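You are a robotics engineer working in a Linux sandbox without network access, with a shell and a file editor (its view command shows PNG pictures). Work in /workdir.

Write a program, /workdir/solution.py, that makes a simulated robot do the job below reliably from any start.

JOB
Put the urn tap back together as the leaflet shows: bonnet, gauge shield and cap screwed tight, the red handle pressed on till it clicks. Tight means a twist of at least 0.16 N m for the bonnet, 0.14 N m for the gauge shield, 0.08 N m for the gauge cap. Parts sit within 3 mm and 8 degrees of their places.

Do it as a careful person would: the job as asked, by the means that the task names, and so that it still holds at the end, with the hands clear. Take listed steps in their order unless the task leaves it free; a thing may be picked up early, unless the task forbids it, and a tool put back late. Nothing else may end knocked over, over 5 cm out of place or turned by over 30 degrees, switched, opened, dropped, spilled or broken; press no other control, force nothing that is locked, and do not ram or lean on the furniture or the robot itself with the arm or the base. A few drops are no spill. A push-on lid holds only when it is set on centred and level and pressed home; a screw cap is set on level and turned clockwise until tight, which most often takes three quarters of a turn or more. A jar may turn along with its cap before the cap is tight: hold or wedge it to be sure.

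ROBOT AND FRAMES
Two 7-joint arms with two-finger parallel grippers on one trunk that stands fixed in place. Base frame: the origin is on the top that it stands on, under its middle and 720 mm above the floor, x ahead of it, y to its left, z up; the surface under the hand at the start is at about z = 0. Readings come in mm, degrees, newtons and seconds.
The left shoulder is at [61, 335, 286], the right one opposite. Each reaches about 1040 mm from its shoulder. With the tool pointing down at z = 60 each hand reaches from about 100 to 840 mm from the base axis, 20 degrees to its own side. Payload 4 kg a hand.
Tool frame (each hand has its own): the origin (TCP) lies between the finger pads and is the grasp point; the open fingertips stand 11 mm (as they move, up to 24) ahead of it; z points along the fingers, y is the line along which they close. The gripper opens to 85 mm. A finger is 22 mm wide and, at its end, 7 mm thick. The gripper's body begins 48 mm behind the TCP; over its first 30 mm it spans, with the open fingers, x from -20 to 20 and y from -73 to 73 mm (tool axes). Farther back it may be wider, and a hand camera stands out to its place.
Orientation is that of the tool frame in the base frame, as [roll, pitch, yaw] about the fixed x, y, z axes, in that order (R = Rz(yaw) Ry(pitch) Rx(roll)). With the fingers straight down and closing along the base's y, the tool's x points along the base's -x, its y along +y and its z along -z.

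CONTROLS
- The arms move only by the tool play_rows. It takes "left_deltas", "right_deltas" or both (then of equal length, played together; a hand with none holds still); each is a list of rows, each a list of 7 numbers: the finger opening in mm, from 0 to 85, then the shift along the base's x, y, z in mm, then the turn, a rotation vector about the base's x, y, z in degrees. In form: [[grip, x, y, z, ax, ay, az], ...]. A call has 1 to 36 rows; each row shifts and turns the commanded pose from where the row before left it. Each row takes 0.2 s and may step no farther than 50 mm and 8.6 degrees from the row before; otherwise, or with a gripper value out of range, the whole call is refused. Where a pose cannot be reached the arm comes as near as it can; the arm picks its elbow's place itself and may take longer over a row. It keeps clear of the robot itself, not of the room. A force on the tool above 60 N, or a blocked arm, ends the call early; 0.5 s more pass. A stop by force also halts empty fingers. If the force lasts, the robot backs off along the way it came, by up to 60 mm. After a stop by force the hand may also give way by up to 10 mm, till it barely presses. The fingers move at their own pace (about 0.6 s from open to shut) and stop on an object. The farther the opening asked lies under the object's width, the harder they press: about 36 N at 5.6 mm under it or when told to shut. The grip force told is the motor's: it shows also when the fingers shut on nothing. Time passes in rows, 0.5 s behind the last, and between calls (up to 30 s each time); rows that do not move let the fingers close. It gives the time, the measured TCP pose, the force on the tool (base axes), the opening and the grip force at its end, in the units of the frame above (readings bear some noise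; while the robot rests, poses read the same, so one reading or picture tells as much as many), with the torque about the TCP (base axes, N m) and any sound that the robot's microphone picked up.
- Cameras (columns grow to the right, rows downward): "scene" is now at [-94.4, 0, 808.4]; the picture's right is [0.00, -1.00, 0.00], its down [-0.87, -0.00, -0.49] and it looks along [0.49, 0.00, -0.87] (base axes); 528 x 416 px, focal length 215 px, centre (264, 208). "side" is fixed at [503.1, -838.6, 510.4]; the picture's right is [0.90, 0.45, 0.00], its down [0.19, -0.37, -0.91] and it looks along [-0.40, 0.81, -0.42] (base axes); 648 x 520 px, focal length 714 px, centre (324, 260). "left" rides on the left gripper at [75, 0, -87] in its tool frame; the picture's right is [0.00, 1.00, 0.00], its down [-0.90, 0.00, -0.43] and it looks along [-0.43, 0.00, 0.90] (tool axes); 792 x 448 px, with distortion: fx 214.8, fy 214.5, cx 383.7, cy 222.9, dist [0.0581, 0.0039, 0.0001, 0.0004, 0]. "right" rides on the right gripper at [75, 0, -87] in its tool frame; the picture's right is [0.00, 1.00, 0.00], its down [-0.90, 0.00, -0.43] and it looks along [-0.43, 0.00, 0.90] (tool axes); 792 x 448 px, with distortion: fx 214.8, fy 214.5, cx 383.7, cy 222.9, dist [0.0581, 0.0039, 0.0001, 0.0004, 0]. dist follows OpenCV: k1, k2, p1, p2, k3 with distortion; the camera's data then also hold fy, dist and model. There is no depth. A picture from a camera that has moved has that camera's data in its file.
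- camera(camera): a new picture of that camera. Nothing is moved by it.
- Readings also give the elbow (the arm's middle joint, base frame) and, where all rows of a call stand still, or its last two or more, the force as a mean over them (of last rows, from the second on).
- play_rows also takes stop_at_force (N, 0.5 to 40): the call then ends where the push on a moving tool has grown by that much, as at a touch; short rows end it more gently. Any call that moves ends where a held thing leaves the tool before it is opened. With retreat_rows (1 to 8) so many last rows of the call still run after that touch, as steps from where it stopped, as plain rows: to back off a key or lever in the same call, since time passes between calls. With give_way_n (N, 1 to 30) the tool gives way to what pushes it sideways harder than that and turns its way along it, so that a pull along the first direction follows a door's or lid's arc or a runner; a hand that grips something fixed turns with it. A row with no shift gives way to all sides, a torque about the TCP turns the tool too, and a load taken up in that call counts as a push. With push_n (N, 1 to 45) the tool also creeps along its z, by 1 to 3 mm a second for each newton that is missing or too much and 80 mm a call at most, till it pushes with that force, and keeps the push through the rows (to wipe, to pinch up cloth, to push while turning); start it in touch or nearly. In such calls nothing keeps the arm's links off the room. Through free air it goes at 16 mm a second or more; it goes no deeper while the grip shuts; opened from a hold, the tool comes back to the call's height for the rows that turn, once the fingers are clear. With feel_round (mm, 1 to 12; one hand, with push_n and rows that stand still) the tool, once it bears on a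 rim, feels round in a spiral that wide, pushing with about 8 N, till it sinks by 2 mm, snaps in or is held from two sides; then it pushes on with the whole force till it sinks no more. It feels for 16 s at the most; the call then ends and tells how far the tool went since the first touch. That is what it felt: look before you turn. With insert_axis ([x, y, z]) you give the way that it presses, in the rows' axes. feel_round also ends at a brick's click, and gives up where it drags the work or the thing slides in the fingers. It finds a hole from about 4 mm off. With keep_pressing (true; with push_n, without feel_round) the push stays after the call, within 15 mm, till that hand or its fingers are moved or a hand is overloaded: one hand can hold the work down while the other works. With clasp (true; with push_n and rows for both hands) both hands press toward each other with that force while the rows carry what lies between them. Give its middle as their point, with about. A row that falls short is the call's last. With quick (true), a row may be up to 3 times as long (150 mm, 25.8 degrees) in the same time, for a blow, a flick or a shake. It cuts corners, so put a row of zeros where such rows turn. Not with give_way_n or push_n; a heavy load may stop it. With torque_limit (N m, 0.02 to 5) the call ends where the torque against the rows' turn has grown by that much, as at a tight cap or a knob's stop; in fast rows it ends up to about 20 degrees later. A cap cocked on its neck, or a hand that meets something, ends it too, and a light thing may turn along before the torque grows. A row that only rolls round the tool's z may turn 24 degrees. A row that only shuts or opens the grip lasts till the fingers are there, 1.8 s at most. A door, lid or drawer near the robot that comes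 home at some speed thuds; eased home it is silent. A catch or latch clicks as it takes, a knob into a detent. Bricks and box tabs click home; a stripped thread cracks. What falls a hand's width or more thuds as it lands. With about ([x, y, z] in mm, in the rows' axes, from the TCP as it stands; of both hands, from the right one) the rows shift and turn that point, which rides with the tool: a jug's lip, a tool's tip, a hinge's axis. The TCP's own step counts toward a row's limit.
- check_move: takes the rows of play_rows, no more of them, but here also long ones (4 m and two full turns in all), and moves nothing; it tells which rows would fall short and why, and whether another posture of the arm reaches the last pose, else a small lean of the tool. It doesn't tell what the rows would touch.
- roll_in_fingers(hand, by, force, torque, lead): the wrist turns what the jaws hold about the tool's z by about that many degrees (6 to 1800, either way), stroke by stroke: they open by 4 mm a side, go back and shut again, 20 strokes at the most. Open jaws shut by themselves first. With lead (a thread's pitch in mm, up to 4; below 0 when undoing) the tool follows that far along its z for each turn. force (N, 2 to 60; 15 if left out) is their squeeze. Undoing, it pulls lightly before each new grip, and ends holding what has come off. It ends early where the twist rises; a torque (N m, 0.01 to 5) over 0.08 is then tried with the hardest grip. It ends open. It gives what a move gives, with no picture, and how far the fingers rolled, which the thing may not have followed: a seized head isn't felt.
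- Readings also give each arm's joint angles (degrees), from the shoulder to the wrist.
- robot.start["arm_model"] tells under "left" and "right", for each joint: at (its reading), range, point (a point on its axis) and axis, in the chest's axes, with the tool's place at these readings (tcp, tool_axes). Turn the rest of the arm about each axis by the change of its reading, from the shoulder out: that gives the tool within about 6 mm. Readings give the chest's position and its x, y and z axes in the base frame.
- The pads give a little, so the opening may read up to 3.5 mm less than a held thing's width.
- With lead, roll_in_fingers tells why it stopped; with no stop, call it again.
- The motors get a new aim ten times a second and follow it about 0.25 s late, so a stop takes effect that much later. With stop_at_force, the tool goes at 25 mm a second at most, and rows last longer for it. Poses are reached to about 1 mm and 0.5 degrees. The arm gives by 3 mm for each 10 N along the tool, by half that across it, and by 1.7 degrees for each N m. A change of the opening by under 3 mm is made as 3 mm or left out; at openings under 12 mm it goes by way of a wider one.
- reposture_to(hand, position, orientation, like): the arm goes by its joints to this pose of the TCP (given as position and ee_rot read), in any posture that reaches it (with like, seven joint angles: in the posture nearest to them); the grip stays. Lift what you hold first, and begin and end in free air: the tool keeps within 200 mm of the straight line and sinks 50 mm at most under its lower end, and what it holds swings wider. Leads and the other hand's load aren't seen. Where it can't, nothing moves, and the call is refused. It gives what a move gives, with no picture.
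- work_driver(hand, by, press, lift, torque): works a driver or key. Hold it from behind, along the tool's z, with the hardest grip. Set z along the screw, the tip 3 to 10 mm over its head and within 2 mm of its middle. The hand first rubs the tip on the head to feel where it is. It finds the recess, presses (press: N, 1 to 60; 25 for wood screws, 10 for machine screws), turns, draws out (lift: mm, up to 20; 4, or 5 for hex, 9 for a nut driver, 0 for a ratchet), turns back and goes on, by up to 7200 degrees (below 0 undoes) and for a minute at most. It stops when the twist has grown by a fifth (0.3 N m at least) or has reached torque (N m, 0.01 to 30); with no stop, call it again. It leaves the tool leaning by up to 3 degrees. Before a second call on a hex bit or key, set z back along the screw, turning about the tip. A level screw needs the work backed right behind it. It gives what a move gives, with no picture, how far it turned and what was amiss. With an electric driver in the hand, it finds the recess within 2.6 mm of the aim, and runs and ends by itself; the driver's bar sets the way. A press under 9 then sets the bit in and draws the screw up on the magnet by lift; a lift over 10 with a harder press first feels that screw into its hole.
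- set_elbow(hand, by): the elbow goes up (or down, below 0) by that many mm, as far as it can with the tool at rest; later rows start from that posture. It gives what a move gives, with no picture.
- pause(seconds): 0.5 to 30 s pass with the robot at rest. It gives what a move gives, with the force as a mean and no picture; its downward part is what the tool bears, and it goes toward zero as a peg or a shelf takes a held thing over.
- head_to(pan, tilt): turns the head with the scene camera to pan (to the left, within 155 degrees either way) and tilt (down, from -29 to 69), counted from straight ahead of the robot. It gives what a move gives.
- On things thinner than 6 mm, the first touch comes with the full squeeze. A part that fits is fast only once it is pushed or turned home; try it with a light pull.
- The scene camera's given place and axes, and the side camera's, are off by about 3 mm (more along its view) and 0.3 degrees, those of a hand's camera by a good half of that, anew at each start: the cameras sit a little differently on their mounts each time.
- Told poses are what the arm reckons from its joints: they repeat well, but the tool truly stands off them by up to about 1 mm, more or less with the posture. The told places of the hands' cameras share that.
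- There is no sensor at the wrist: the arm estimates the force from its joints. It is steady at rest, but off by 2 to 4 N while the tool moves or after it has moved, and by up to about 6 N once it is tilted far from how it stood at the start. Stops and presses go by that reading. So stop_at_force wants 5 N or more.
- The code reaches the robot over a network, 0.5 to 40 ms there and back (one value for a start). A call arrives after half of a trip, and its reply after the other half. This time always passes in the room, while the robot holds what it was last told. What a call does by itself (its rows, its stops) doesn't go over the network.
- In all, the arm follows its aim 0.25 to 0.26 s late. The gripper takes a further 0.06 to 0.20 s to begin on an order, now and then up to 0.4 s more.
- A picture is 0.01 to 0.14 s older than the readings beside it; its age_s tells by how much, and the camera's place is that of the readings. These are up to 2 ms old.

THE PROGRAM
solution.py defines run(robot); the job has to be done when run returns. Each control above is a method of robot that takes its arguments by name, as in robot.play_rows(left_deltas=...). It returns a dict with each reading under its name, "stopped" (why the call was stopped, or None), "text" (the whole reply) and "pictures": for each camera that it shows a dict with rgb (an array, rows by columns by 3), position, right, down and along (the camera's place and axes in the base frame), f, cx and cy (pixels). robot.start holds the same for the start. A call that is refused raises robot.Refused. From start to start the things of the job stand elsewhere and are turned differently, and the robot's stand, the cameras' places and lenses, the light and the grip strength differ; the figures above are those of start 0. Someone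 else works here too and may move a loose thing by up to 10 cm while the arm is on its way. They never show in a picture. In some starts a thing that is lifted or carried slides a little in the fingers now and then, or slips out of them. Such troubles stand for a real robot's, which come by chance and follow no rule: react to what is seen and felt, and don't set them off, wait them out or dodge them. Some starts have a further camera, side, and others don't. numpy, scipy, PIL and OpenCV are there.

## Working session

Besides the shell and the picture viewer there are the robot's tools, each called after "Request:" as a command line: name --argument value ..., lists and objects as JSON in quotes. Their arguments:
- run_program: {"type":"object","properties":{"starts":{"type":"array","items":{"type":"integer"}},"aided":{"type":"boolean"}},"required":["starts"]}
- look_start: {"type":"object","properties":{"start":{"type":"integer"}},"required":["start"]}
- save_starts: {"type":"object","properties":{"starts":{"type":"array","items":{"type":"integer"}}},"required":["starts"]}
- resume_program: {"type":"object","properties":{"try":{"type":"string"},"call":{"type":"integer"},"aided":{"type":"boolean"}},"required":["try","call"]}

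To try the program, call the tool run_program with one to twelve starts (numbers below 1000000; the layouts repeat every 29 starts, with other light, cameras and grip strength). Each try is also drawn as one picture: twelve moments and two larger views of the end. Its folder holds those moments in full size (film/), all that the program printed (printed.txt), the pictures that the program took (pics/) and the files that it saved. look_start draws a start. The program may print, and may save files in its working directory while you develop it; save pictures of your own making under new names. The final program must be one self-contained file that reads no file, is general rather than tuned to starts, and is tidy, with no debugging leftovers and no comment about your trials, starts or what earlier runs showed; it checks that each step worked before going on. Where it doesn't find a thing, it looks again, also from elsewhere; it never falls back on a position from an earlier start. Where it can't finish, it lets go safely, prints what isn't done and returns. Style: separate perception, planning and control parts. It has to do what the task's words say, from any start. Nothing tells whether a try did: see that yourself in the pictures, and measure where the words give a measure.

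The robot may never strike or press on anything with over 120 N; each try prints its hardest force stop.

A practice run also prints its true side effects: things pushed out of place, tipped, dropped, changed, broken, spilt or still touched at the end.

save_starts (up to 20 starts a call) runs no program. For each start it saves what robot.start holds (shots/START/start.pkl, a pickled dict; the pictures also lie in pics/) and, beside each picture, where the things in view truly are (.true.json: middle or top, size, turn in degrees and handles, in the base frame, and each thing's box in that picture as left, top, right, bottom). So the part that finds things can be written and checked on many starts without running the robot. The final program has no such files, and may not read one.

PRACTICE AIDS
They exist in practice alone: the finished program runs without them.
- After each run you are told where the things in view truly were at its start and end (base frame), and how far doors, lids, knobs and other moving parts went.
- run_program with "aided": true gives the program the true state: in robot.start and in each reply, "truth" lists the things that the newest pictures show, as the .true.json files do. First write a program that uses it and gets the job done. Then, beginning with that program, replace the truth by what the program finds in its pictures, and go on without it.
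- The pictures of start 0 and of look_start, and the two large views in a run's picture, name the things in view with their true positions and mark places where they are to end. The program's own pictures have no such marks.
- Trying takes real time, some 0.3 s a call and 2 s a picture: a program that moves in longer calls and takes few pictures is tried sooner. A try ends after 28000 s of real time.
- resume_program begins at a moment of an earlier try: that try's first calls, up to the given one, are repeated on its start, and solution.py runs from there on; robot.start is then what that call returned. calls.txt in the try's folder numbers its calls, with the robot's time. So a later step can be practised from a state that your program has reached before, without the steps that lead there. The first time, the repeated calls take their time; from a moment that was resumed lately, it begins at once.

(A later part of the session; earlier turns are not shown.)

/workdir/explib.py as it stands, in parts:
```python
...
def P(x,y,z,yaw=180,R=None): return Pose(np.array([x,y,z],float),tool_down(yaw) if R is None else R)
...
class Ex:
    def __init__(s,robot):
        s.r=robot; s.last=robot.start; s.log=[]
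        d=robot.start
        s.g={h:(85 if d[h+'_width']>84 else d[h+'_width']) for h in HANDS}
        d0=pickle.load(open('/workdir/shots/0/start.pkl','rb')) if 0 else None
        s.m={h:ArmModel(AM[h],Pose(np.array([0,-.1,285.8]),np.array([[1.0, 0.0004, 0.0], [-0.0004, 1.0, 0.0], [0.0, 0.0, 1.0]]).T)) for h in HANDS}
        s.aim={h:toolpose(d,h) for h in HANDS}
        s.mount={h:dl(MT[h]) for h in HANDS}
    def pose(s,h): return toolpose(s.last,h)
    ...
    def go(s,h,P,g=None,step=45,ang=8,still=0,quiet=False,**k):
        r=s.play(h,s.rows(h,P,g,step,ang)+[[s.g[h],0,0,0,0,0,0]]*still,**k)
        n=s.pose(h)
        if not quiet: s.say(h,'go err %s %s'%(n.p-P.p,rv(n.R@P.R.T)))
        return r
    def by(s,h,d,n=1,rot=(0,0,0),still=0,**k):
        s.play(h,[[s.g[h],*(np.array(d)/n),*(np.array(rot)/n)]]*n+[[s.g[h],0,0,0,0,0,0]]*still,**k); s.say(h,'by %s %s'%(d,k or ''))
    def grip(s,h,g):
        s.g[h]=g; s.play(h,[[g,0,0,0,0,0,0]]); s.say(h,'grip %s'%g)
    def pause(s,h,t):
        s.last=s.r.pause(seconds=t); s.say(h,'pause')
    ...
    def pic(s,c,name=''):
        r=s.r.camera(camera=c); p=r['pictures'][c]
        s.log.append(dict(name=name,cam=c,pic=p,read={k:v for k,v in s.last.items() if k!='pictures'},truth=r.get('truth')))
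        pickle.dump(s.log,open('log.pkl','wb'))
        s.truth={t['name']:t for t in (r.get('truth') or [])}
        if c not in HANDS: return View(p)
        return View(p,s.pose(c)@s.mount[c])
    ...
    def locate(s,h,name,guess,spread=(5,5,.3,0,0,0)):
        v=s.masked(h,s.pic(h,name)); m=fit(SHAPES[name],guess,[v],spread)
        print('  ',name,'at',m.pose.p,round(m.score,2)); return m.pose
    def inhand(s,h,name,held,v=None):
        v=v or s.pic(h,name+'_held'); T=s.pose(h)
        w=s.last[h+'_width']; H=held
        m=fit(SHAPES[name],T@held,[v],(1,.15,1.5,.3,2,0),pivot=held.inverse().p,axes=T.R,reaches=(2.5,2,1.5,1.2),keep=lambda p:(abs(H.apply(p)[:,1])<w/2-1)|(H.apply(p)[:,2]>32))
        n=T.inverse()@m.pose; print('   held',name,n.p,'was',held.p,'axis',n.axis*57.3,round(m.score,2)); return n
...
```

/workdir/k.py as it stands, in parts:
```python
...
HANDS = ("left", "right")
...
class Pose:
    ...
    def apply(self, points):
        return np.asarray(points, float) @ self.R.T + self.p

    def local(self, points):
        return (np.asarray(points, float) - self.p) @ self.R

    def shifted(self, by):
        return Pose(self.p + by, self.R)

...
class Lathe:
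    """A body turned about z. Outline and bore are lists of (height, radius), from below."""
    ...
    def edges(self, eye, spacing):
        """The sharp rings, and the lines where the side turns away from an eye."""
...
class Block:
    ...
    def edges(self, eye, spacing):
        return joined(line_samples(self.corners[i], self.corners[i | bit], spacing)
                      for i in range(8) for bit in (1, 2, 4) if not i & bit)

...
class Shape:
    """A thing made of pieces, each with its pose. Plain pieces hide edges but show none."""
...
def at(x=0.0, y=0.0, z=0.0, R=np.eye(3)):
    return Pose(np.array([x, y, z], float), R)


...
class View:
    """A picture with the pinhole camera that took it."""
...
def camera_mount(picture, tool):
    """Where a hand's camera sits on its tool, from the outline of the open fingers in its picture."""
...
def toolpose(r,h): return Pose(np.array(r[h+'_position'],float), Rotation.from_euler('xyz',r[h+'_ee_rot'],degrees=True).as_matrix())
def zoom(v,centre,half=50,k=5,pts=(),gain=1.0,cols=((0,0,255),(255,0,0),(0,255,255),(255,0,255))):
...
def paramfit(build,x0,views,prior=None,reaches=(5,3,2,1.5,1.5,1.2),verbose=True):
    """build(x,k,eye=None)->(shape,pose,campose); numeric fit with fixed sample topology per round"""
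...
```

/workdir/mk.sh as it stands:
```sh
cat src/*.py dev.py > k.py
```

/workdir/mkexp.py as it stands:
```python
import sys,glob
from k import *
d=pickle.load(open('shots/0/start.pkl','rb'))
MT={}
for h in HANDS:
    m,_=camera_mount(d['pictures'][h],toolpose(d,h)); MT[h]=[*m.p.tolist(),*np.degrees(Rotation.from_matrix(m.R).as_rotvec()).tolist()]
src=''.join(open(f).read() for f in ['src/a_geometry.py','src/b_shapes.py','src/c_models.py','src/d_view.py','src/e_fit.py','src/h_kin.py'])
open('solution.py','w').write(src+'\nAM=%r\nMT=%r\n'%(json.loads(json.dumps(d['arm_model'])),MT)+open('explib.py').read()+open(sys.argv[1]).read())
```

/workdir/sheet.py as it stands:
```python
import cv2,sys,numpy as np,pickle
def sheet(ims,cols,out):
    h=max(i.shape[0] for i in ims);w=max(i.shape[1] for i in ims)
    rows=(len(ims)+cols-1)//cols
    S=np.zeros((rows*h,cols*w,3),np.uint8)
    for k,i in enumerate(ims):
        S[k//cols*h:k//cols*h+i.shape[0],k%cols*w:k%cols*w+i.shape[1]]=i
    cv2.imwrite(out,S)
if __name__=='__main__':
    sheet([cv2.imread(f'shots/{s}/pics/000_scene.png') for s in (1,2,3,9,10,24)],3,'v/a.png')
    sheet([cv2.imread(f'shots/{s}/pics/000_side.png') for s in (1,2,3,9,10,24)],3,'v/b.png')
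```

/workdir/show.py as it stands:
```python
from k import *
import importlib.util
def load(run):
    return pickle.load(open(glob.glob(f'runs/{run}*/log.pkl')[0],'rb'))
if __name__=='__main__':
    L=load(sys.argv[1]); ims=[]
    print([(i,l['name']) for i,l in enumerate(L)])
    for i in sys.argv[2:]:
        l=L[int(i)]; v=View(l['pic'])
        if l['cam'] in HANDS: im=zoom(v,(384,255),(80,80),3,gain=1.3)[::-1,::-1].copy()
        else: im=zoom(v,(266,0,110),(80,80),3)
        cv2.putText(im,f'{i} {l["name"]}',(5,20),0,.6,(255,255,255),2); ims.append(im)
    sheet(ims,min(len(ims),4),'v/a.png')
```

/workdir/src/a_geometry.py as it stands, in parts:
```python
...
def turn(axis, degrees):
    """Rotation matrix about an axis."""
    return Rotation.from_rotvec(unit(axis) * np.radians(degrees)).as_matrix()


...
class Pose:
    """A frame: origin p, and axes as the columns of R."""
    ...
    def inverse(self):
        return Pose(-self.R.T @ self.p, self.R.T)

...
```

```bash
cd /workdir && head -c 7500 runs/009_start0/printed.txt | sed 's/M \[[^]]*\]//'; python3 show.py 009 0 1 2 3 4 5 6 7 8 9 10 11 12 13 15 17
```

```text
go err [-1.  -0.1 -0.7] [-0.2 -0.1  0. ] | t 55.6 [266.   23.9 299.3] F [ 0.   0.8 -0.4]  w 85.3 0.0 q [39, 10, -20, 97, 4, 73, 30]  
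go err [-0.6 -1.4  0.1] [ 0.1 -0.   0. ] | t 59.5 [329.4 558.6 380.1] F [-0.6  0.2 -0.7]  w 85.3 0.0 q [-7, 5, 38, 88, -3, 87, 135]  
rep [ 25.6   0.1   0.1 107.9   0.   72.   64.5] | t 66.2 [ 329.9 -200.4  299.9] F [ 1.8 -0.2 -0.5]  w 85.3 0.0 q [30, 0, 4, 108, 0, 72, 64]  
go err [-0.1  0.6 -0.4] [-0.2 -0.  -0. ] | t 68.7 [259.9 150.6 199.6] F [ 1.6 -0.9  0.8]  w 85.3 0.1 q [59, 35, -14, 80, 8, 67, 16]  
   stem at [199.3 214.5  -0. ] 0.78
go err [-0.4 -0.8 -0.8] [-0.   0.1 -0. ] | t 74.2 [198.9 213.7  53.5] F [1.9 0.6 1.3]  w 29.9 0.1 q [80, 49, 8, 80, -7, 51, -70]  
grip 4 | t 75.3 [198.7 213.9  54.4] F [1.6 0.4 1. ]  w 7.9 29.7 q [80, 49, 8, 80, -7, 51, -70]  
by (0, 0, 130)  | t 76.8 [199.3 214.2 184.9] F [ 1.2 -0.1 -1. ]  w 7.9 29.0 q [80, 40, 8, 72, -6, 69, -71]  
   held stem [-0.5 -0.2 55.6] was [ 0.7 -0.  54.4] axis [  1.2   0.2 -57.3] 0.66
   held stem [-0.7 -0.2 55.9] was [-0.5 -0.2 55.6] axis [  1.2   0.1 -57.3] 0.69
   tap [265.5  23.9  -0.1] [  0.   -0.1 -90.7] 0.73
go err [ 0.4  0.3 -0.3] [-0.   0.1 -0. ] | t 82.2 [266.5  24.1 138.4] F [0.5 0.2 1.6]  w 7.9 29.1 q [67, 26, 11, 108, -6, 47, -53]  
   part bottom in tap [-0.3  0.3 82.7]
by (0, 0, -20) {'stop_at_force': 5} | t 84.8 [265.6  24.4 120.2] F [ 0.1 -2.   6.3]  w 7.9 29.1 q [67, 28, 10, 110, -7, 44, -53]  
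bottom [-0.6 -0.6 64.5]
grip 25 | t 86.2 [265.3  24.3 119.9] F [0.6 0.4 0.2]  w 24.8 0.1 q [67, 28, 10, 110, -7, 44, -53]  {'heard': 'thud'}
by (0, 0, 70)  | t 87.3 [265.9  24.1 188.1] F [0.8 0.1 0.3]  w 24.8 0.1 q [68, 21, 11, 104, -5, 55, -55]  
   stem at [266.8  24.   65.8] 0.29
go err [ 0.4 -0.6  0.3] [ 0.2  0.1 -0. ] | t 90.1 [ 330.4 -250.6  300.3] F [0.5 0.8 0.3]  w 24.8 0.0 q [45, -4, 27, 111, 1, 72, -18]  
go err [ 0.2 -0.9 -0.4] [ 0.   0.1 -0. ] | t 92.3 [ 330.2 -560.9  379.6] F [ 0.9 -0.8  0.4]  w 24.8 0.0 q [17, 9, 68, 89, -8, 88, 52]  
   spring at [100.2 -91.9   0. ] 0.78
go err [-1.5 -0.5  0.1] [ 0.   0.2 -0.3] | t 103.3 [ 98.7 -92.4  28.4] F [-0.5  1.2  0.9]  w 29.9 0.0 q [81, 40, -5, 110, 6, 30, -60]  
grip 11 | t 104.4 [ 99.  -93.   29.2] F [-0.1  1.1  0.1]  w 14.8 19.8 q [81, 40, -5, 110, 6, 30, -60]  
by (0, 0, 150)  | t 106.5 [ 99.2 -93.7 178.6] F [-0.8  1.   0.4]  w 14.8 19.8 q [79, 24, -8, 102, 4, 55, -58]  
   held spring [-0.3  0.1 30.5] was [ 0.6 -0.  29.2] axis [  2.    0.  -57.3] 0.57
   held spring [-1.1  0.1 31.6] was [-0.3  0.1 30.5] axis [  1.8   0.1 -57.3] 0.59
   tap [265.6  24.1  -0.3] [ -0.   -0.  -90.5] 0.64
go err [-1.3 -1.3  0.4] [-0.1  0.1  0.1] | t 111.7 [264.3  21.8 153.7] F [-0.1  0.4  1. ]  w 14.8 20.5 q [42, 21, -18, 114, 9, 46, 25]  
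   part bottom in tap [  1.3  -1.4 122.4]
by (0, 0, -42) {'stop_at_force': 5} | t 115.1 [264.2  21.7 111.9] F [-0.4  0.9  1. ]  w 14.8 20.1 q [44, 26, -16, 117, 11, 39, 22]  
bottom [ 1.4 -1.4 80.6]
grip 30 | t 116.2 [264.2  21.8 111.8] F [-0.4  0.8  1.1]  w 29.9 0.0 q [44, 26, -16, 117, 11, 39, 22]  
by (0, 0, 80)  | t 117.5 [264.5  21.5 192.4] F [-0.7  2.  -1.2]  w 29.9 0.1 q [41, 18, -20, 110, 7, 54, 26]  
   bonnet at [178.9 -99.5   0.1] 0.66
go err [-1.2 -1.4  0.1] [-0.   0.1 -0.2] | t 122.9 [ 177.7 -100.9   32.4] F [-1.2  0.5  2.5]  w 60.1 0.0 q [71, 41, -4, 106, 5, 33, -49]  
grip 30 | t 123.8 [ 177.9 -101.    33.5] F [-1.4  0.7  1.8]  w 40.3 32.7 q [71, 41, -4, 106, 5, 34, -49]  
by (0, 0, 160)  | t 125.3 [ 177.8 -101.3  193.6] F [ 0.4  0.3 -1.5]  w 40.3 32.3 q [70, 25, -6, 96, 3, 59, -47]  
   held bonnet [ 0.3  0.  33.7] was [ 0.2 -0.  33.4] axis [ -0.4  -0.  -57.3] 0.72
   held bonnet [ 0.3  0.1 33.7] was [ 0.3  0.  33.7] axis [ -0.5  -0.1 -57.3] 0.78
   tap [265.8  24.2  -0.6] [ -0.    0.  -90.6] 0.66
go err [-1.2 -1.9  0.9] [0.1 0.  0.1] | t 129.8 [264.7  22.6 156. ] F [-1.  -0.5  0.3]  w 40.3 32.5 q [42, 21, -18, 113, 9, 47, 25]  
   part bottom in tap [  1.8  -1.2 122.9]
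by (0, 0, -22) {'stop_at_force': 10} | t 132.2 [264.8  22.5 134. ] F [-0.5  0.7  2.1]  w 40.3 32.3 q [43, 23, -17, 115, 10, 43, 24]  
bottom [  1.9  -1.1 100.9]
by (0, 0, -3) {'stop_at_force': 10} | t 133.5 [264.6  22.6 131.2] F [0.  0.9 1.9]  w 40.3 33.0 q [43, 24, -17, 115, 10, 42, 24]  
bottom [ 1.8 -1.3 98.1]
by (0, 0, -3) {'stop_at_force': 10} | t 134.9 [264.8  22.3 128.2] F [-0.1  0.5  1.4]  w 40.3 32.7 q [43, 24, -17, 116, 10, 42, 23]  
bottom [ 2.1 -1.1 95.1]
by (0, 0, -3) {'stop_at_force': 10} | t 136.2 [264.8  22.3 124.8] F [-0.2  0.4  1.9]  w 40.3 32.7 q [43, 24, -17, 116, 10, 41, 23]  
bottom [ 2.1 -1.1 91.7]
by (0, 0, -3) {'stop_at_force': 10} | t 137.6 [264.9  22.3 122.1] F [-0.5  0.4  1.6]  w 40.3 33.0 q [44, 25, -17, 116, 11, 41, 23]  
bottom [ 2.1 -1.  89. ]
by (0, 0, -3) {'stop_at_force': 10} | t 138.9 [265.1  22.4 118.9] F [-0.8  0.8  1.9]  w 40.3 32.8 q [44, 25, -17, 116, 11, 40, 23]  
bottom [ 2.  -0.8 85.8]
by (0, 0, -3) {'stop_at_force': 10} | t 140.2 [265.2  22.5 116. ] F [-0.5  0.9  1.9]  w 40.3 32.1 q [44, 25, -16, 116, 11, 40, 23]  
bottom [ 1.9 -0.7 82.9]
by (0, 0, -3) {'stop_at_force': 10} | t 141.6 [264.7  22.7 113.2] F [-0.3  0.5  1.6]  w 40.3 32.6 q [44, 26, -16, 117, 11, 39, 22]  
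bottom [ 1.7 -1.2 80.1]
by (0, 0, -3) {'stop_at_force': 10} | t 142.9 [264.9  22.9 110.1] F [-0.3  0.2  1.7]  w 40.3 32.3 q [44, 26, -16, 117, 11, 39, 22]  
bottom [ 1.5 -1.  77. ]
by (0, 0, -3) {'stop_at_force': 10} | t 144.2 [265.2  22.3 107.5] F [-0.2  0.8  2. ]  w 40.3 32.7 q [44, 26, -16, 117, 12, 38, 22]  
bottom [ 2.1 -0.7 74.4]
by (0, 0, -3) {'stop_at_force': 10} | t 145.6 [264.8  22.5 105.5] F [-0.3 -0.7  4.8]  w 40.3 32.8 q [44, 27, -16, 117, 12, 38, 22]  
bottom [ 2.  -1.1 72.4]
by (0, 0, -3) {'stop_at_force': 10} | t 146.9 [265.2  22.9 105.1] F [ 0.   2.4 11.2]  w 39.6 30.9 q [44, 26, -16, 117, 12, 37, 22]  
bottom [ 1.7 -0.6 72. ]
[(0, 'stem'), (1, 'stem_held'), (2, 'hover'), (3, 'in'), (4, 'stem'), (5, 'spring'), (6, 'spring_held'), (7, 'hover'), (8, 'over'), (9, 'in'), (10, 'after'), (11, ''), (12, 'bonnet'), (13, 'bonnet_held'), (14, 'hover'), (15, 'over'), (16, 'in'), (17, '')]
```

View /workdir/v/a.png

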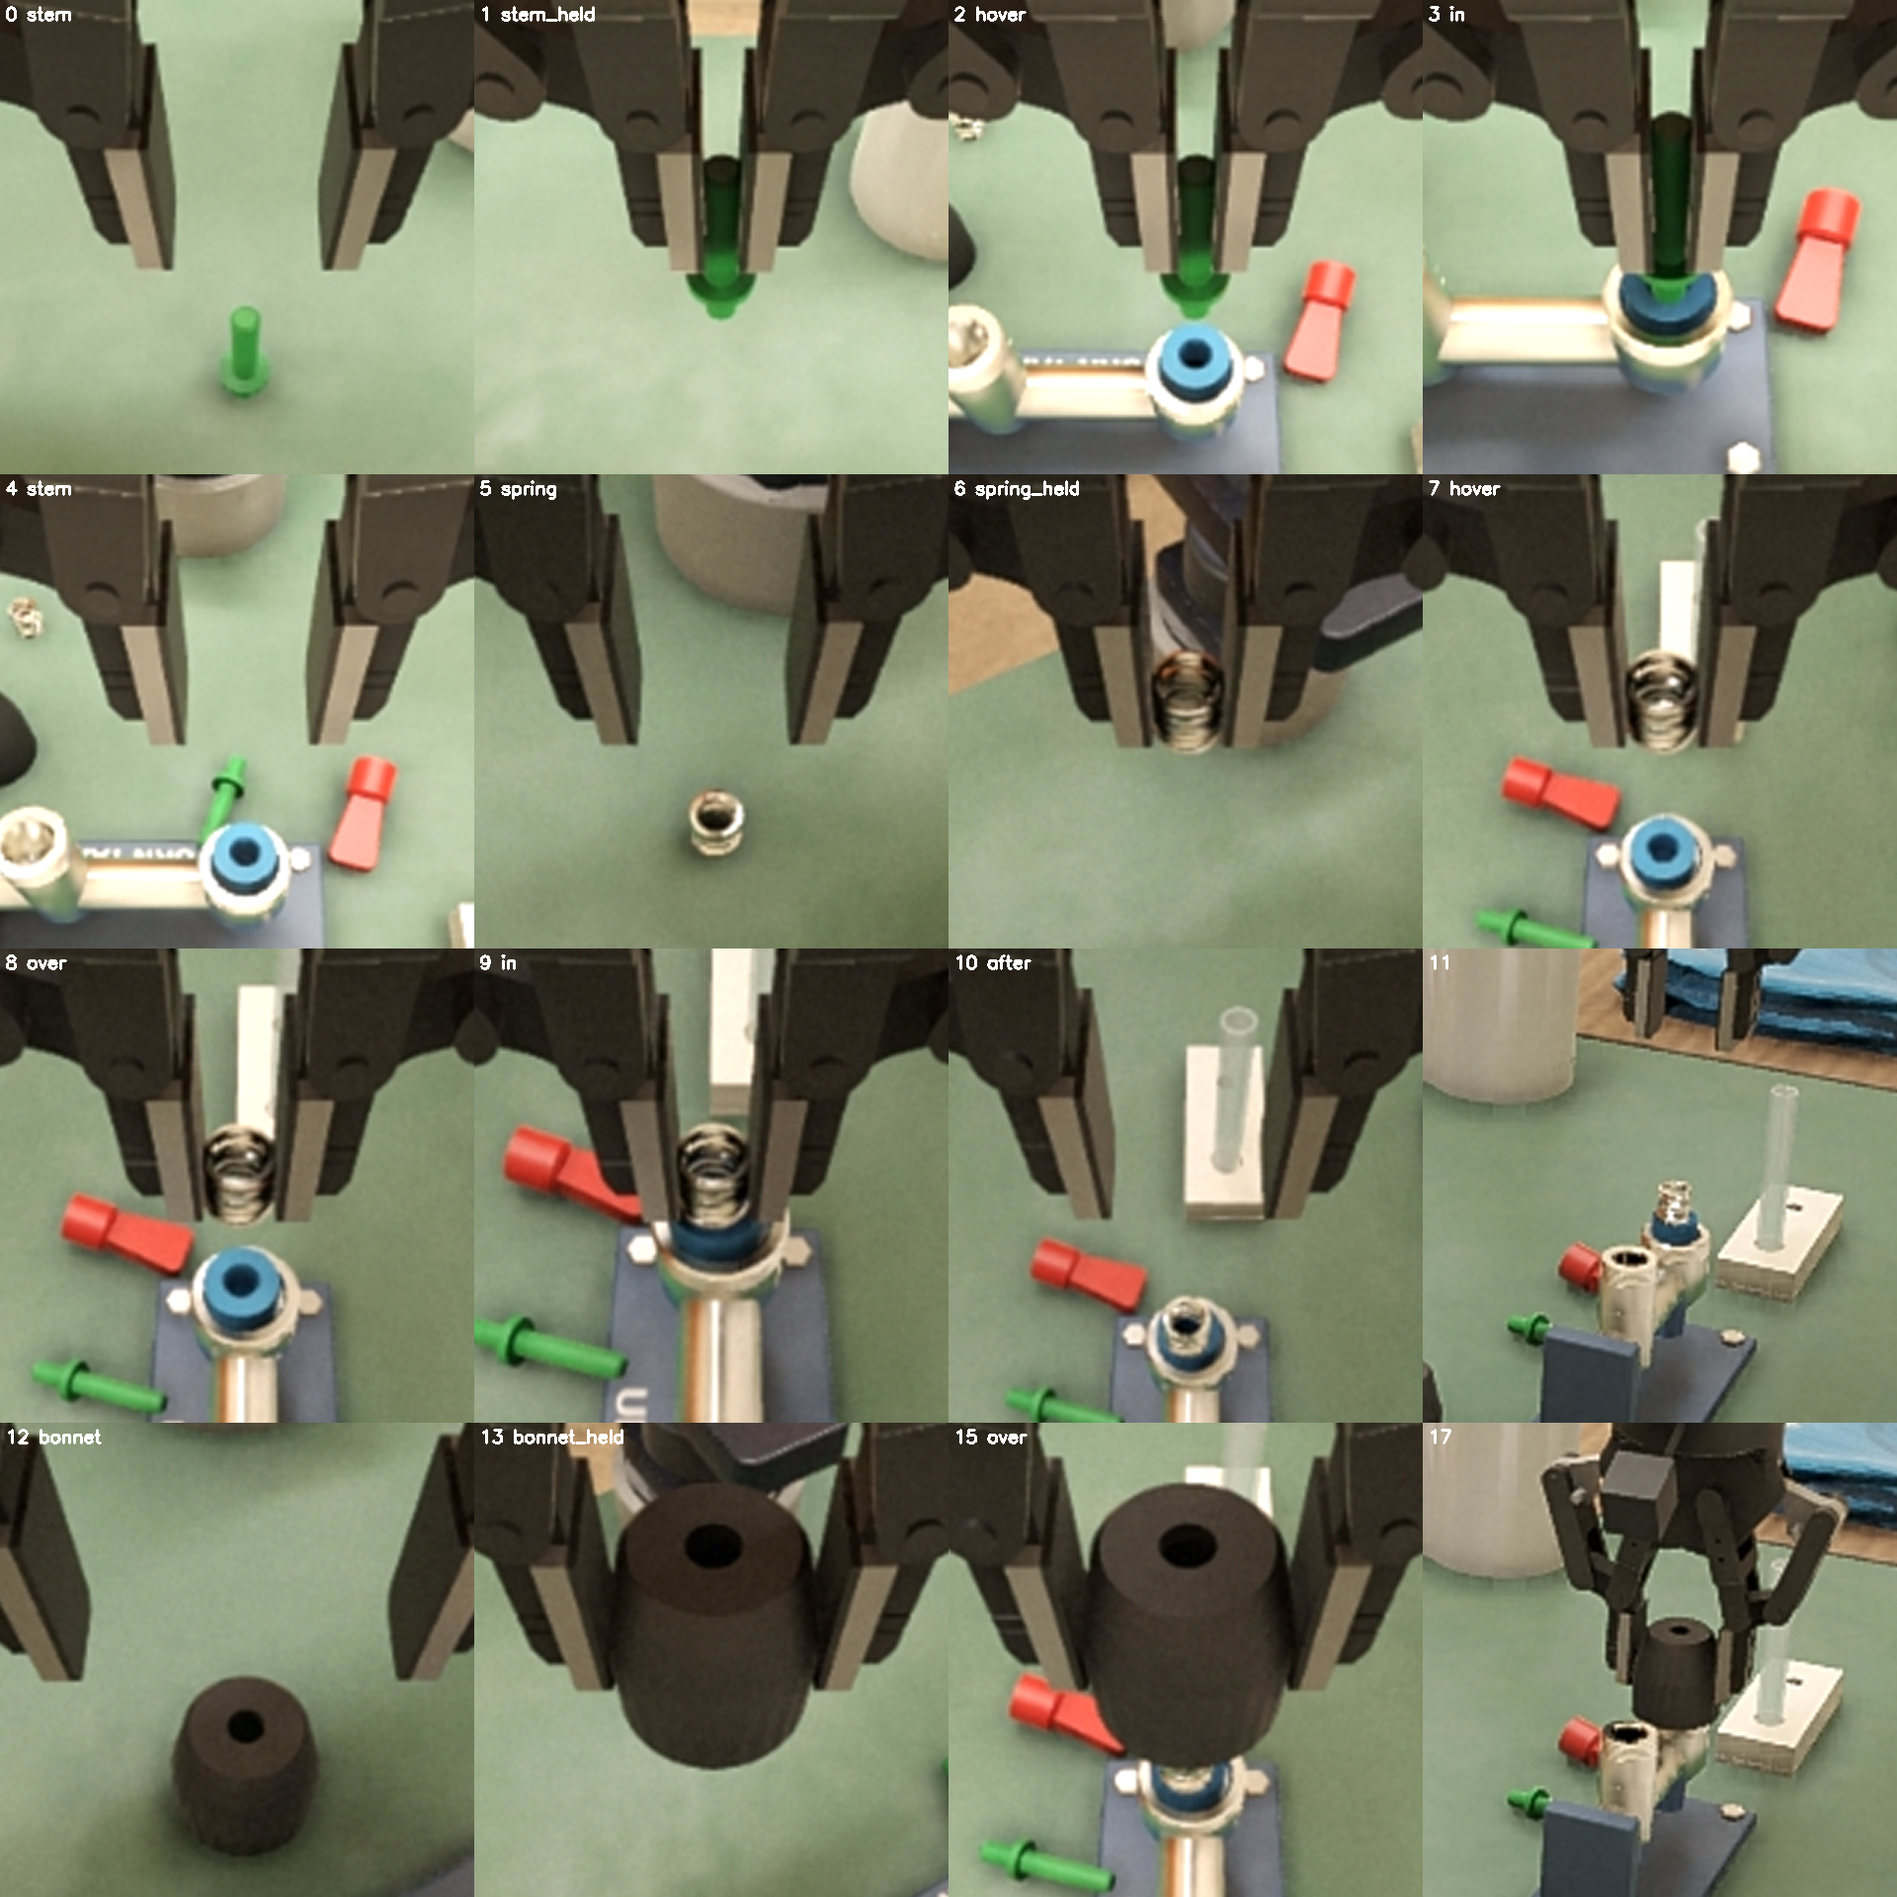

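```bash
cd /workdir && sed -n 58,85p runs/009_start0/calls.txt | tr '\n' ';'; cat > e5.py <<'E'
TAP0=Pose(np.array([266,23.3,0]),turn(Z,-90.8))
def run(robot):
    x=Ex(robot); h='right'
    x.go(h,P(125,214,110,0),g=30); s1=x.locate(h,'stem',at(200,214))
    x.go(h,P(*s1.p[:2],110,0)); s2=x.locate(h,'stem',s1); x.go(h,P(*s1.p[:2],54,0),step=15); s3=x.locate(h,'stem',s1)
    x.grip(h,0); held=x.pose(h).inverse()@s1; held=Pose(held.p*[1,0,1],held.R); x.inhand(h,'stem',held)
    for k in range(5): x.by(h,(0,0,-1.5),1,still=2)
    x.inhand(h,'stem',held)
    x.pause(h,3)
    x.by(h,(0,0,-5),3,stop_at_force=30); x.pic(h,'slid')
    x.by(h,(0,0,20),2); x.pic(h,'slid')
E
python3 mkexp.py e5.py
```

```text
58 53.1 s play_rows;59 54.2 s play_rows;60 54.2 s camera;61 55.6 s play_rows;62 59.5 s play_rows;63 66.2 s reposture_to;64 68.7 s play_rows;65 71.6 s play_rows;66 72.5 s play_rows;67 72.6 s camera;68 74.2 s play_rows;69 75.3 s play_rows;70 76.8 s play_rows;71 76.8 s camera;72 78.7 s play_rows;73 79.9 s play_rows;74 80.8 s play_rows;75 80.8 s camera;76 82.2 s play_rows;77 84.8 s play_rows;78 84.8 s camera;79 86.2 s play_rows;80 87.3 s play_rows;81 87.3 s camera;82 88.3 s play_rows;83 90.1 s play_rows;84 92.3 s play_rows;85 96.2 s play_rows;
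```

Request:
resume_program --try "009_start0" --call 66 --aided true

```text
start 0: the program ran to its end; ended at 89 s after 19 calls; force stops 0; side effects: tap stem is still touched; picture: runs/010_start0/film.png
truly, at the start (base frame, mm): seat cup middle [189.0, -318.0, 11.0], turned 25.0 degrees; valve stem middle [200.0, 214.0, 26.0], turned -23.0 degrees; valve spring middle [101.0, -91.0, 8.0], turned -131.0 degrees; gauge seal middle [194.0, -164.0, 4.0], turned -141.0 degrees; sight tube middle [284.0, 138.0, 54.0], turned -91.0 degrees; bonnet middle [179.0, -99.0, 21.0], turned -130.0 degrees; tap handle middle [218.0, 79.0, 9.0], turned 73.0 degrees; gauge shield middle [403.0, 322.0, 14.0], turned -158.0 degrees; gauge cap middle [247.0, -179.0, 8.0], turned 151.0 degrees; leaflet middle [489.0, -24.0, 133.0], turned -91.0 degrees; wash jet middle [303.0, -375.0, 17.0], turned -91.0 degrees; spacer bush middle [371.0, -367.0, 8.0], turned -91.0 degrees; wash jet middle [258.0, -374.0, 17.0], turned -91.0 degrees; wash jet middle [302.0, -419.0, 17.0], turned -91.0 degrees; wash jet middle [257.0, -418.0, 17.0], turned -91.0 degrees; wash jet middle [213.0, -373.0, 17.0], turned -91.0 degrees
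truly, at the end (base frame, mm): seat cup middle [264.0, 24.0, 69.0], turned -28.0 degrees; valve stem middle [200.0, 213.0, 34.0], turned -23.0 degrees; valve spring middle [101.0, -91.0, 8.0], turned -131.0 degrees; gauge seal middle [194.0, -164.0, 4.0], turned -141.0 degrees; sight tube middle [284.0, 138.0, 54.0], turned -91.0 degrees; bonnet middle [179.0, -99.0, 21.0], turned -130.0 degrees; tap handle middle [218.0, 79.0, 9.0], turned 73.0 degrees; gauge shield middle [403.0, 322.0, 14.0], turned -158.0 degrees; gauge cap middle [247.0, -179.0, 8.0], turned 151.0 degrees; draining block middle [284.0, 163.0, 9.0], turned -91.0 degrees; folded blue t-shirt middle [196.0, 569.0, 10.0], turned -92.0 degrees; folded blue t-shirt middle [195.0, 578.0, 31.0], turned -89.0 degrees; leaflet middle [489.0, -24.0, 133.0], turned -91.0 degrees
go err [ 0.2 -1.1 -1.2] [ 0.  -0.1 -0. ] | t 73.5 [125.2 212.9 108.8] F [ 2.6  0.6 -0.2] M [-0.01, 0.49, 0.12] w 29.9 0.0 q [88, 43, 8, 81, -7, 56, -78]  
   stem at [199.4 214.2  -0. ] 0.75
go err [ 0.  -0.9 -1. ] [-0.   0.1 -0. ] | t 74.6 [199.4 213.3 109. ] F [ 0.6  0.2 -0.3] M [-0.02, 0.32, 0.08] w 29.9 0.0 q [80, 44, 8, 78, -7, 58, -70]  
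   stem at [199.5 214.3  -0.1] 0.85
go err [-0.6 -0.5 -1.5] [-0.   0.1 -0. ] | t 76.0 [198.8 213.7  52.5] F [0.4 0.1 0.4] M [-0.01, 0.15, 0.12] w 29.9 0.0 q [80, 49, 7, 80, -7, 51, -70]  
   stem at [199.1 214.5  -0.1] 0.79
grip 0 | t 77.2 [198.7 213.9  52.7] F [0.4 0.2 0.9] M [0.0, 0.15, 0.12] w 7.9 35.6 q [80, 49, 7, 80, -7, 51, -70]  
   held stem [-0.3 -0.1 53.7] was [ 0.8 -0.  52.7] axis [  1.1   0.1 -57.3] 0.57
by (0, 0, -1.5)  | t 78.4 [199.4 213.8  52.5] F [ 0.1 -0.3  2.7] M [-0.05, 0.13, 0.14] w 7.9 35.9 q [80, 49, 7, 80, -7, 51, -70]  
by (0, 0, -1.5)  | t 79.6 [199.5 213.9  52.5] F [ 0.1 -0.7  4.4] M [-0.11, 0.16, 0.14] w 7.9 35.8 q [80, 49, 7, 80, -7, 51, -70]  
by (0, 0, -1.5)  | t 80.7 [199.5 214.1  52.5] F [-0.2 -1.8  7.4] M [-0.15, 0.16, 0.13] w 7.9 36.4 q [80, 49, 7, 80, -7, 51, -70]  
by (0, 0, -1.5)  | t 81.8 [199.6 214.1  52.5] F [-0.4 -1.1  8.9] M [-0.15, 0.16, 0.14] w 7.9 35.8 q [79, 49, 7, 80, -7, 51, -70]  
by (0, 0, -1.5)  | t 83.0 [199.6 214.2  52.5] F [-0.6 -2.3 12.3] M [-0.17, 0.19, 0.14] w 7.9 36.0 q [79, 49, 7, 80, -7, 51, -70]  
   held stem [-0.3  0.  53.9] was [ 0.8 -0.  52.7] axis [  1.   -0.  -57.3] 0.59
pause | t 86.6 [199.6 214.6  52.5] F [-0.3 -2.2 12.3] M [-0.12, 0.2, 0.14] w 7.9 36.3 q [79, 49, 7, 80, -7, 51, -70]  
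by (0, 0, -5) {'stop_at_force': 30} | t 87.7 [199.6 215.   52.5] F [-1.4 -5.3 20.7] M [-0.29, 0.23, 0.15] w 7.9 35.5 q [79, 49, 7, 80, -7, 51, -70]  
by (0, 0, 20)  | t 88.7 [199.  213.2  60.7] F [ 0.5 -0.2 -0.9] M [-0.02, 0.09, -0.05] w 7.9 36.3 q [80, 48, 7, 80, -7, 52, -70]
```

```bash
cd /workdir && python3 show.py 010 0 1 2 3 4 5 6
```

```text
[(0, 'stem'), (1, 'stem'), (2, 'stem'), (3, 'stem_held'), (4, 'stem_held'), (5, 'slid'), (6, 'slid')]
```

View /workdir/v/a.png

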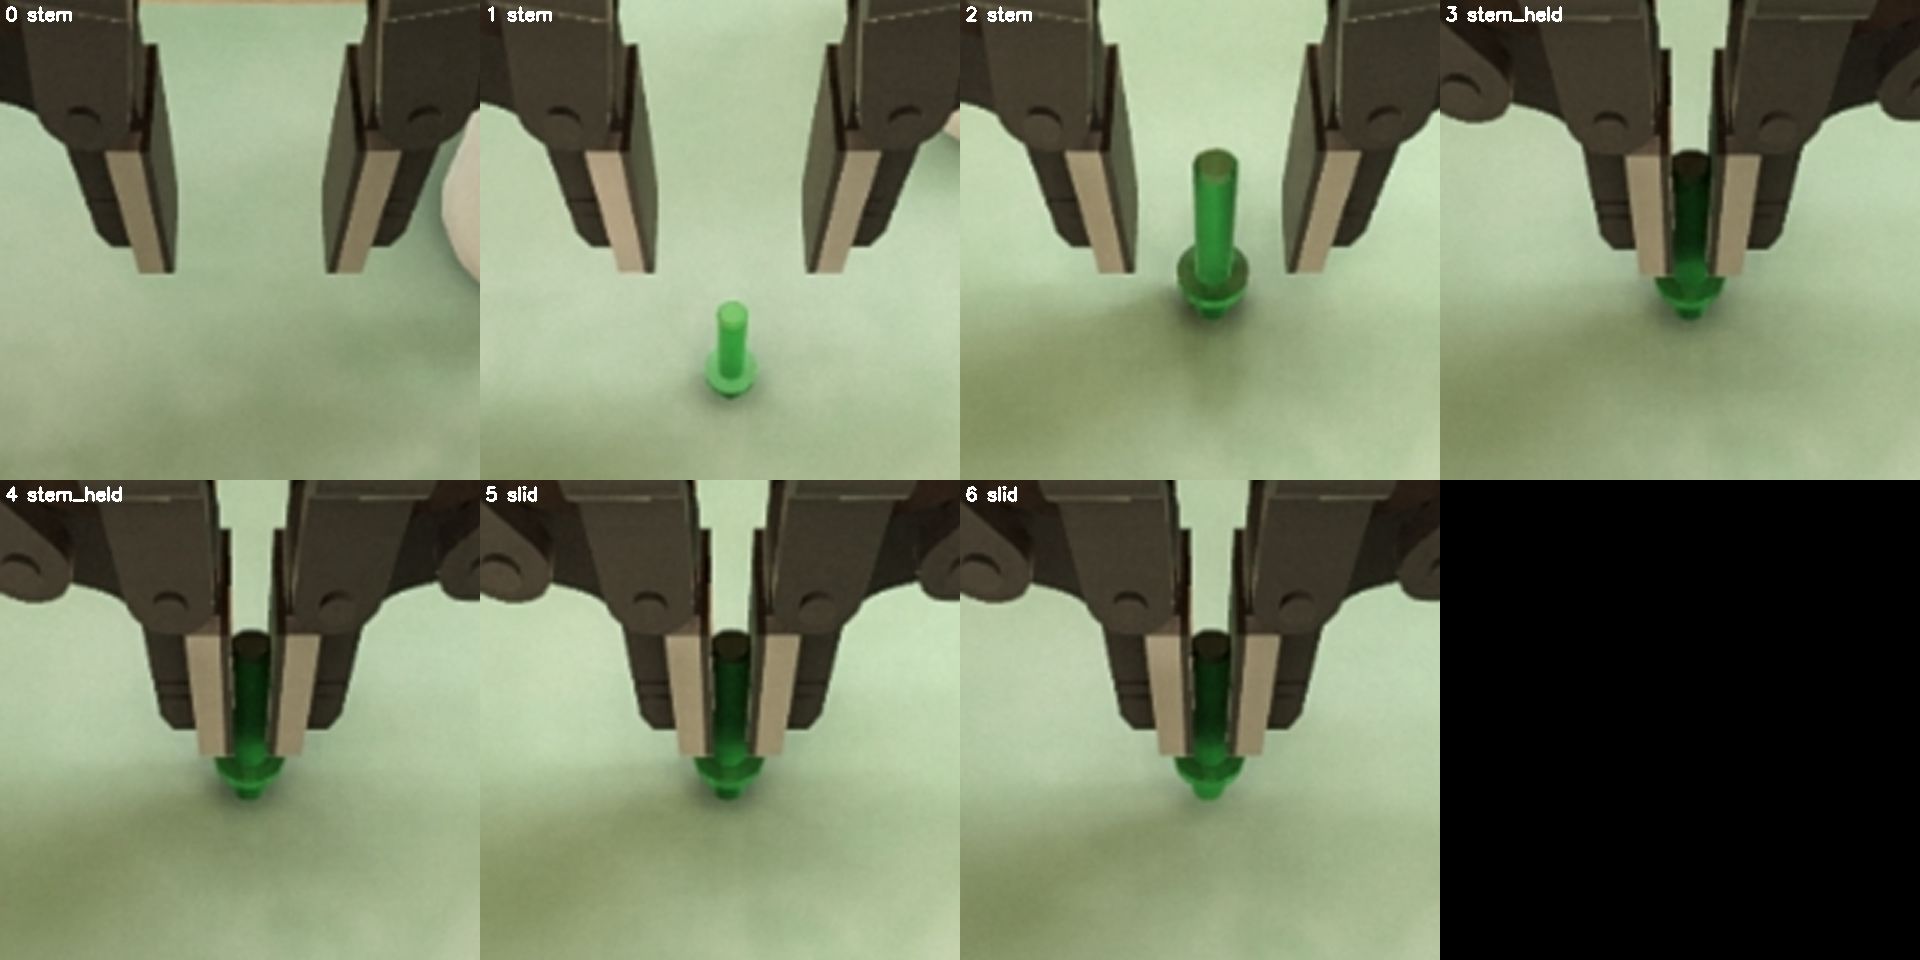

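```bash
cd /workdir && cat > e5.py <<'E'
def run(robot):
    x=Ex(robot); h='right'; x.g[h]=4
    for k in range(8):
        x.by(h,(0,0,-2.5),1,still=1); x.pic(h,'s')
E
python3 mkexp.py e5.py
```

```text
(no output)
```

Request:
resume_program --try "009_start0" --call 76 --aided true

```text
start 0: the program ran to its end; ended at 90 s after 16 calls; force stops 0; side effects: tap stem is still touched; picture: runs/011_start0/film.png
truly, at the start (base frame, mm): seat cup middle [189.0, -318.0, 11.0], turned 25.0 degrees; valve stem middle [200.0, 214.0, 26.0], turned -23.0 degrees; valve spring middle [101.0, -91.0, 8.0], turned -131.0 degrees; gauge seal middle [194.0, -164.0, 4.0], turned -141.0 degrees; sight tube middle [284.0, 138.0, 54.0], turned -91.0 degrees; bonnet middle [179.0, -99.0, 21.0], turned -130.0 degrees; tap handle middle [218.0, 79.0, 9.0], turned 73.0 degrees; gauge shield middle [403.0, 322.0, 14.0], turned -158.0 degrees; gauge cap middle [247.0, -179.0, 8.0], turned 151.0 degrees; leaflet middle [489.0, -24.0, 133.0], turned -91.0 degrees; wash jet middle [303.0, -375.0, 17.0], turned -91.0 degrees; spacer bush middle [371.0, -367.0, 8.0], turned -91.0 degrees; wash jet middle [258.0, -374.0, 17.0], turned -91.0 degrees; wash jet middle [302.0, -419.0, 17.0], turned -91.0 degrees; wash jet middle [257.0, -418.0, 17.0], turned -91.0 degrees; wash jet middle [213.0, -373.0, 17.0], turned -91.0 degrees
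truly, at the end (base frame, mm): seat cup middle [265.0, 24.0, 68.0], turned -27.0 degrees; valve stem middle [268.0, 24.0, 104.0], turned -22.0 degrees; valve spring middle [101.0, -91.0, 8.0], turned -131.0 degrees; gauge seal middle [194.0, -164.0, 4.0], turned -141.0 degrees; sight tube middle [284.0, 138.0, 54.0], turned -91.0 degrees; bonnet middle [179.0, -99.0, 21.0], turned -130.0 degrees; tap handle middle [218.0, 79.0, 9.0], turned 73.0 degrees; gauge shield middle [403.0, 322.0, 14.0], turned -158.0 degrees; gauge cap middle [247.0, -179.0, 8.0], turned 151.0 degrees; draining block middle [284.0, 163.0, 9.0], turned -91.0 degrees; leaflet middle [489.0, -24.0, 133.0], turned -91.0 degrees; folded blue t-shirt middle [195.0, 578.0, 31.0], turned -89.0 degrees; folded blue t-shirt middle [196.0, 569.0, 10.0], turned -92.0 degrees; wash jet middle [258.0, -374.0, 17.0], turned -91.0 degrees; wash jet middle [303.0, -375.0, 17.0], turned -91.0 degrees; wash jet middle [213.0, -373.0, 17.0], turned -91.0 degrees
by (0, 0, -2.5)  | t 83.2 [266.4  24.1 135.8] F [0.7 0.  1.7] M [0.03, 0.24, 0.13] w 7.9 29.5 q [67, 26, 11, 108, -6, 46, -53]  
by (0, 0, -2.5)  | t 84.3 [266.4  24.3 134.2] F [ 1.2 -0.3  2.4] M [0.1, 0.21, 0.12] w 7.9 29.2 q [67, 26, 10, 108, -6, 46, -53]  
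by (0, 0, -2.5)  | t 85.3 [266.8  24.5 132.4] F [1.1 0.  4.2] M [0.12, 0.2, 0.12] w 7.9 29.1 q [67, 26, 10, 108, -7, 46, -53]  
by (0, 0, -2.5)  | t 86.4 [266.4  23.9 129.1] F [ 0.9 -0.1  5.3] M [0.03, 0.14, 0.13] w 7.9 29.1 q [67, 27, 10, 109, -7, 45, -53]  
by (0, 0, -2.5)  | t 87.4 [266.3  23.9 126.7] F [ 1.2 -0.7  8. ] M [0.06, 0.04, 0.21] w 7.9 28.9 q [67, 27, 10, 109, -7, 45, -53]  
by (0, 0, -2.5)  | t 88.4 [266.5  24.8 124.5] F [1.3 0.1 5. ] M [-0.02, 0.15, 0.13] w 7.9 29.5 q [67, 27, 10, 109, -7, 44, -53]  
by (0, 0, -2.5)  | t 89.4 [266.2  24.6 122. ] F [1.5 0.2 4. ] M [0.02, 0.29, 0.18] w 7.9 29.0 q [67, 28, 10, 109, -7, 44, -53]  
by (0, 0, -2.5)  | t 90.4 [266.6  24.1 119.8] F [1.8 0.1 3.6] M [-0.15, 0.33, 0.17] w 7.9 28.7 q [67, 28, 10, 110, -7, 44, -53]
```

```bash
cd /workdir && python3 show.py 011 0 1 2 3 4 5 6 7
```

```text
[(0, 's'), (1, 's'), (2, 's'), (3, 's'), (4, 's'), (5, 's'), (6, 's'), (7, 's')]
```

View /workdir/v/a.png

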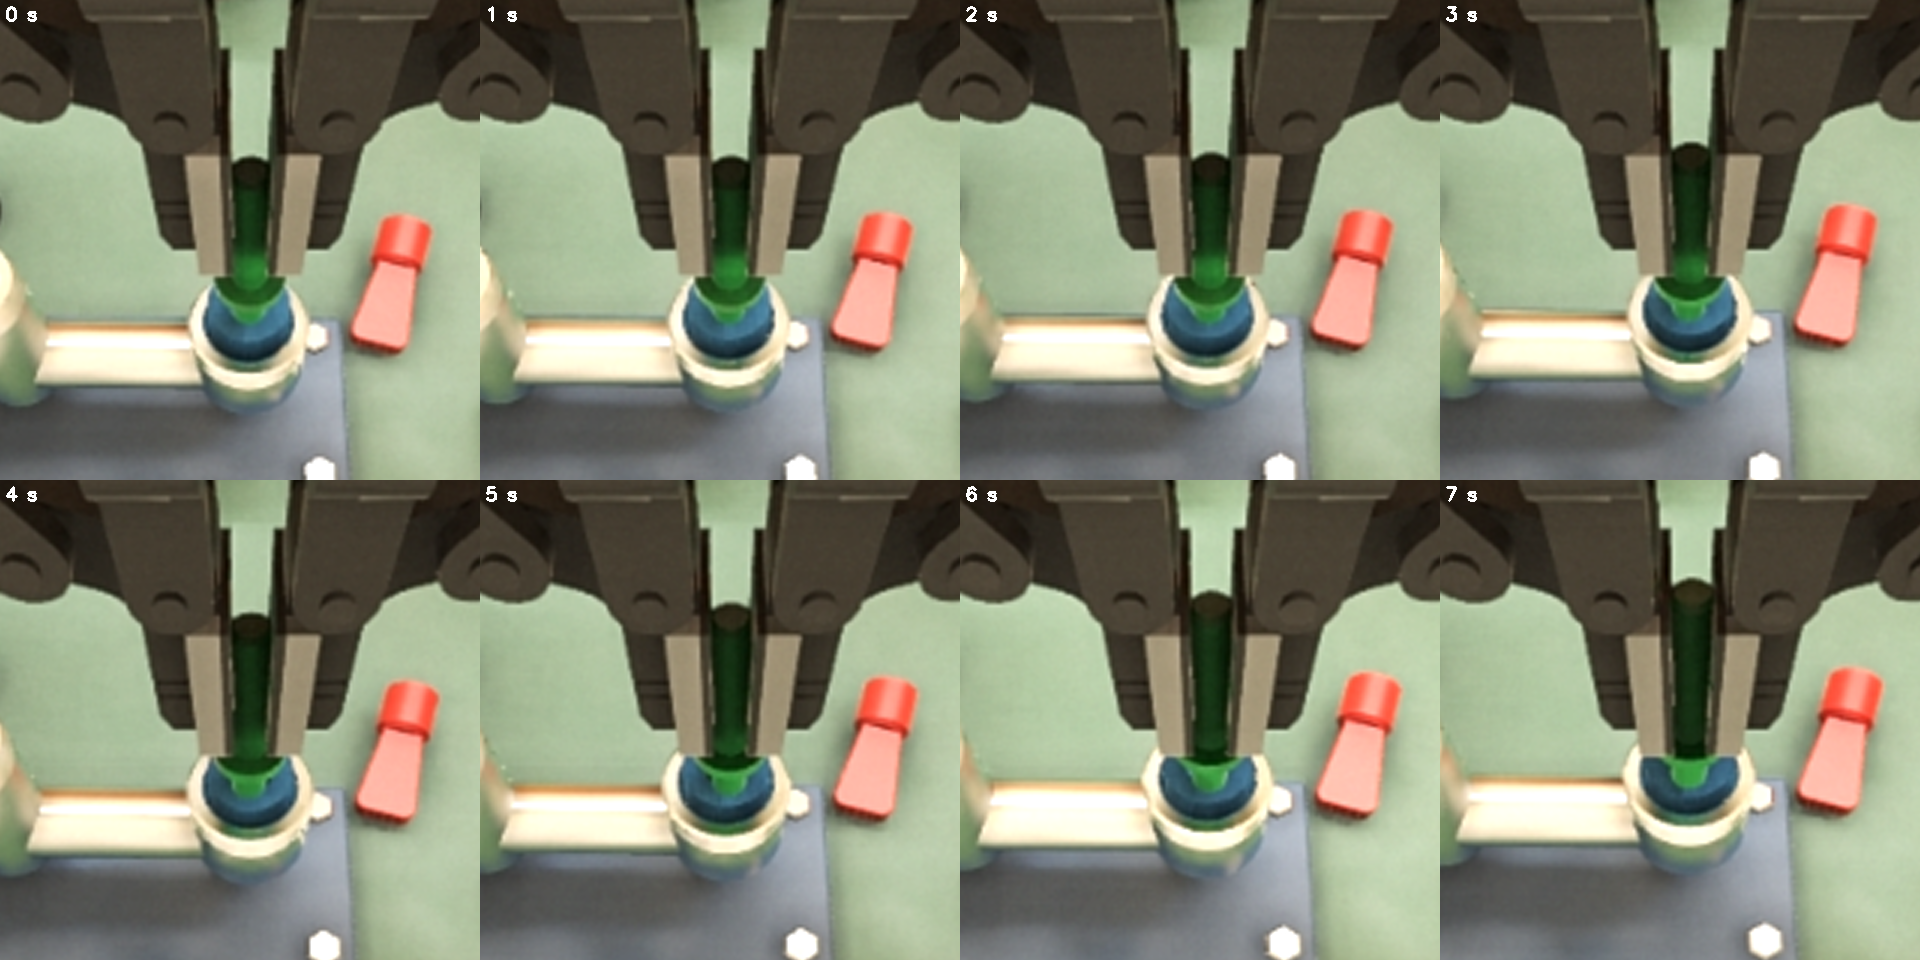

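```bash
cd /workdir && cat > t10.py <<'E'
from k import *
from show import load
d=pickle.load(open('shots/0/start.pkl','rb'))
MT={h:camera_mount(d['pictures'][h],toolpose(d,h))[0] for h in HANDS}
ims=[]
def job(name,par,mk,ls,centre,half,hv=0.25):
    V=[View(l['pic']) for l in ls]; told=[toolpose(l['read'],l['cam'])@MT[l['cam']] for l in ls]
    names=list(par); n=len(names)
    x0=[par[k][0] for k in names]+[0]*(3*len(V)); prior=[par[k][1] for k in names]+[hv]*(3*len(V))
    def build(x,k):
        sh,pose=mk(type('o',(),dict(zip(names,x)))); return sh,pose,told[k].shifted(x[n+3*k:n+3*k+3])
    x,_=paramfit(build,np.array(x0,float),V,prior,reaches=(2,2,1.5,1.2,1.2))
    print(name,{k:round(float(v),2) for k,v in zip(names,x)})
    for k in list(range(len(V)))[-4:]:
        sh,pose,cp=build(x,k);V[k].pose=cp
        ims.append(zoom(V[k],centre,half,240/half,[pose.apply(sh.edges(pose.local(cp.p))[0][::2])],1.2)[::-1,::-1])
if __name__=='__main__':
  L6=load('006');L10=load('010')
  job('stem',dict(x=(199.5,2),y=(214.3,2),z=(0,1),rp=(3.8,1),r=(4,1),h=(52.5,.2),rc=(8,1),h0=(14,2),h1=(17,2)),lambda g:(Shape(Lathe([(0,g.rp),(g.h0,g.rp),(g.h0,g.rc),(g.h1,g.rc),(g.h1,g.r),(g.h,g.r)])),at(g.x,g.y,g.z)),[l for l in L6 if l['name']=='stem']+L10[:3],(200,214,26),40,.5)
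  L9=load('009')
  job('stem',dict(x=(212,2),y=(14,2),z=(10,1),yaw=(-38,5),tilt=(90,5),rp=(3.8,1),r=(4,1),h=(52.5,.2),rc=(8,1),h0=(14,2),h1=(17,2)),lambda g:(Shape(Lathe([(0,g.rp),(g.h0,g.rp),(g.h0,g.rc),(g.h1,g.rc),(g.h1,g.r),(g.h,g.r)])),at(g.x,g.y,g.z,turn(Z,g.yaw)@turn(Y,g.tilt))@at(0,0,-26)),L9[7:11],(212,14,10),40,.5)
  sheet(ims,4,'v/a.png')
E
sh mk.sh; python3 t10.py
```

```text
median res 0.16300315323959017
stem {'x': 199.92, 'y': 214.16, 'z': -0.17, 'rp': 3.1, 'r': 3.81, 'h': 52.41, 'rc': 7.8, 'h0': 13.78, 'h1': 18.44}
median res 0.07432507167165328
stem {'x': 212.26, 'y': 13.59, 'z': 9.87, 'yaw': -35.01, 'tilt': 101.14, 'rp': 3.34, 'r': 4.07, 'h': 52.54, 'rc': 6.04, 'h0': 12.63, 'h1': 15.26}
```

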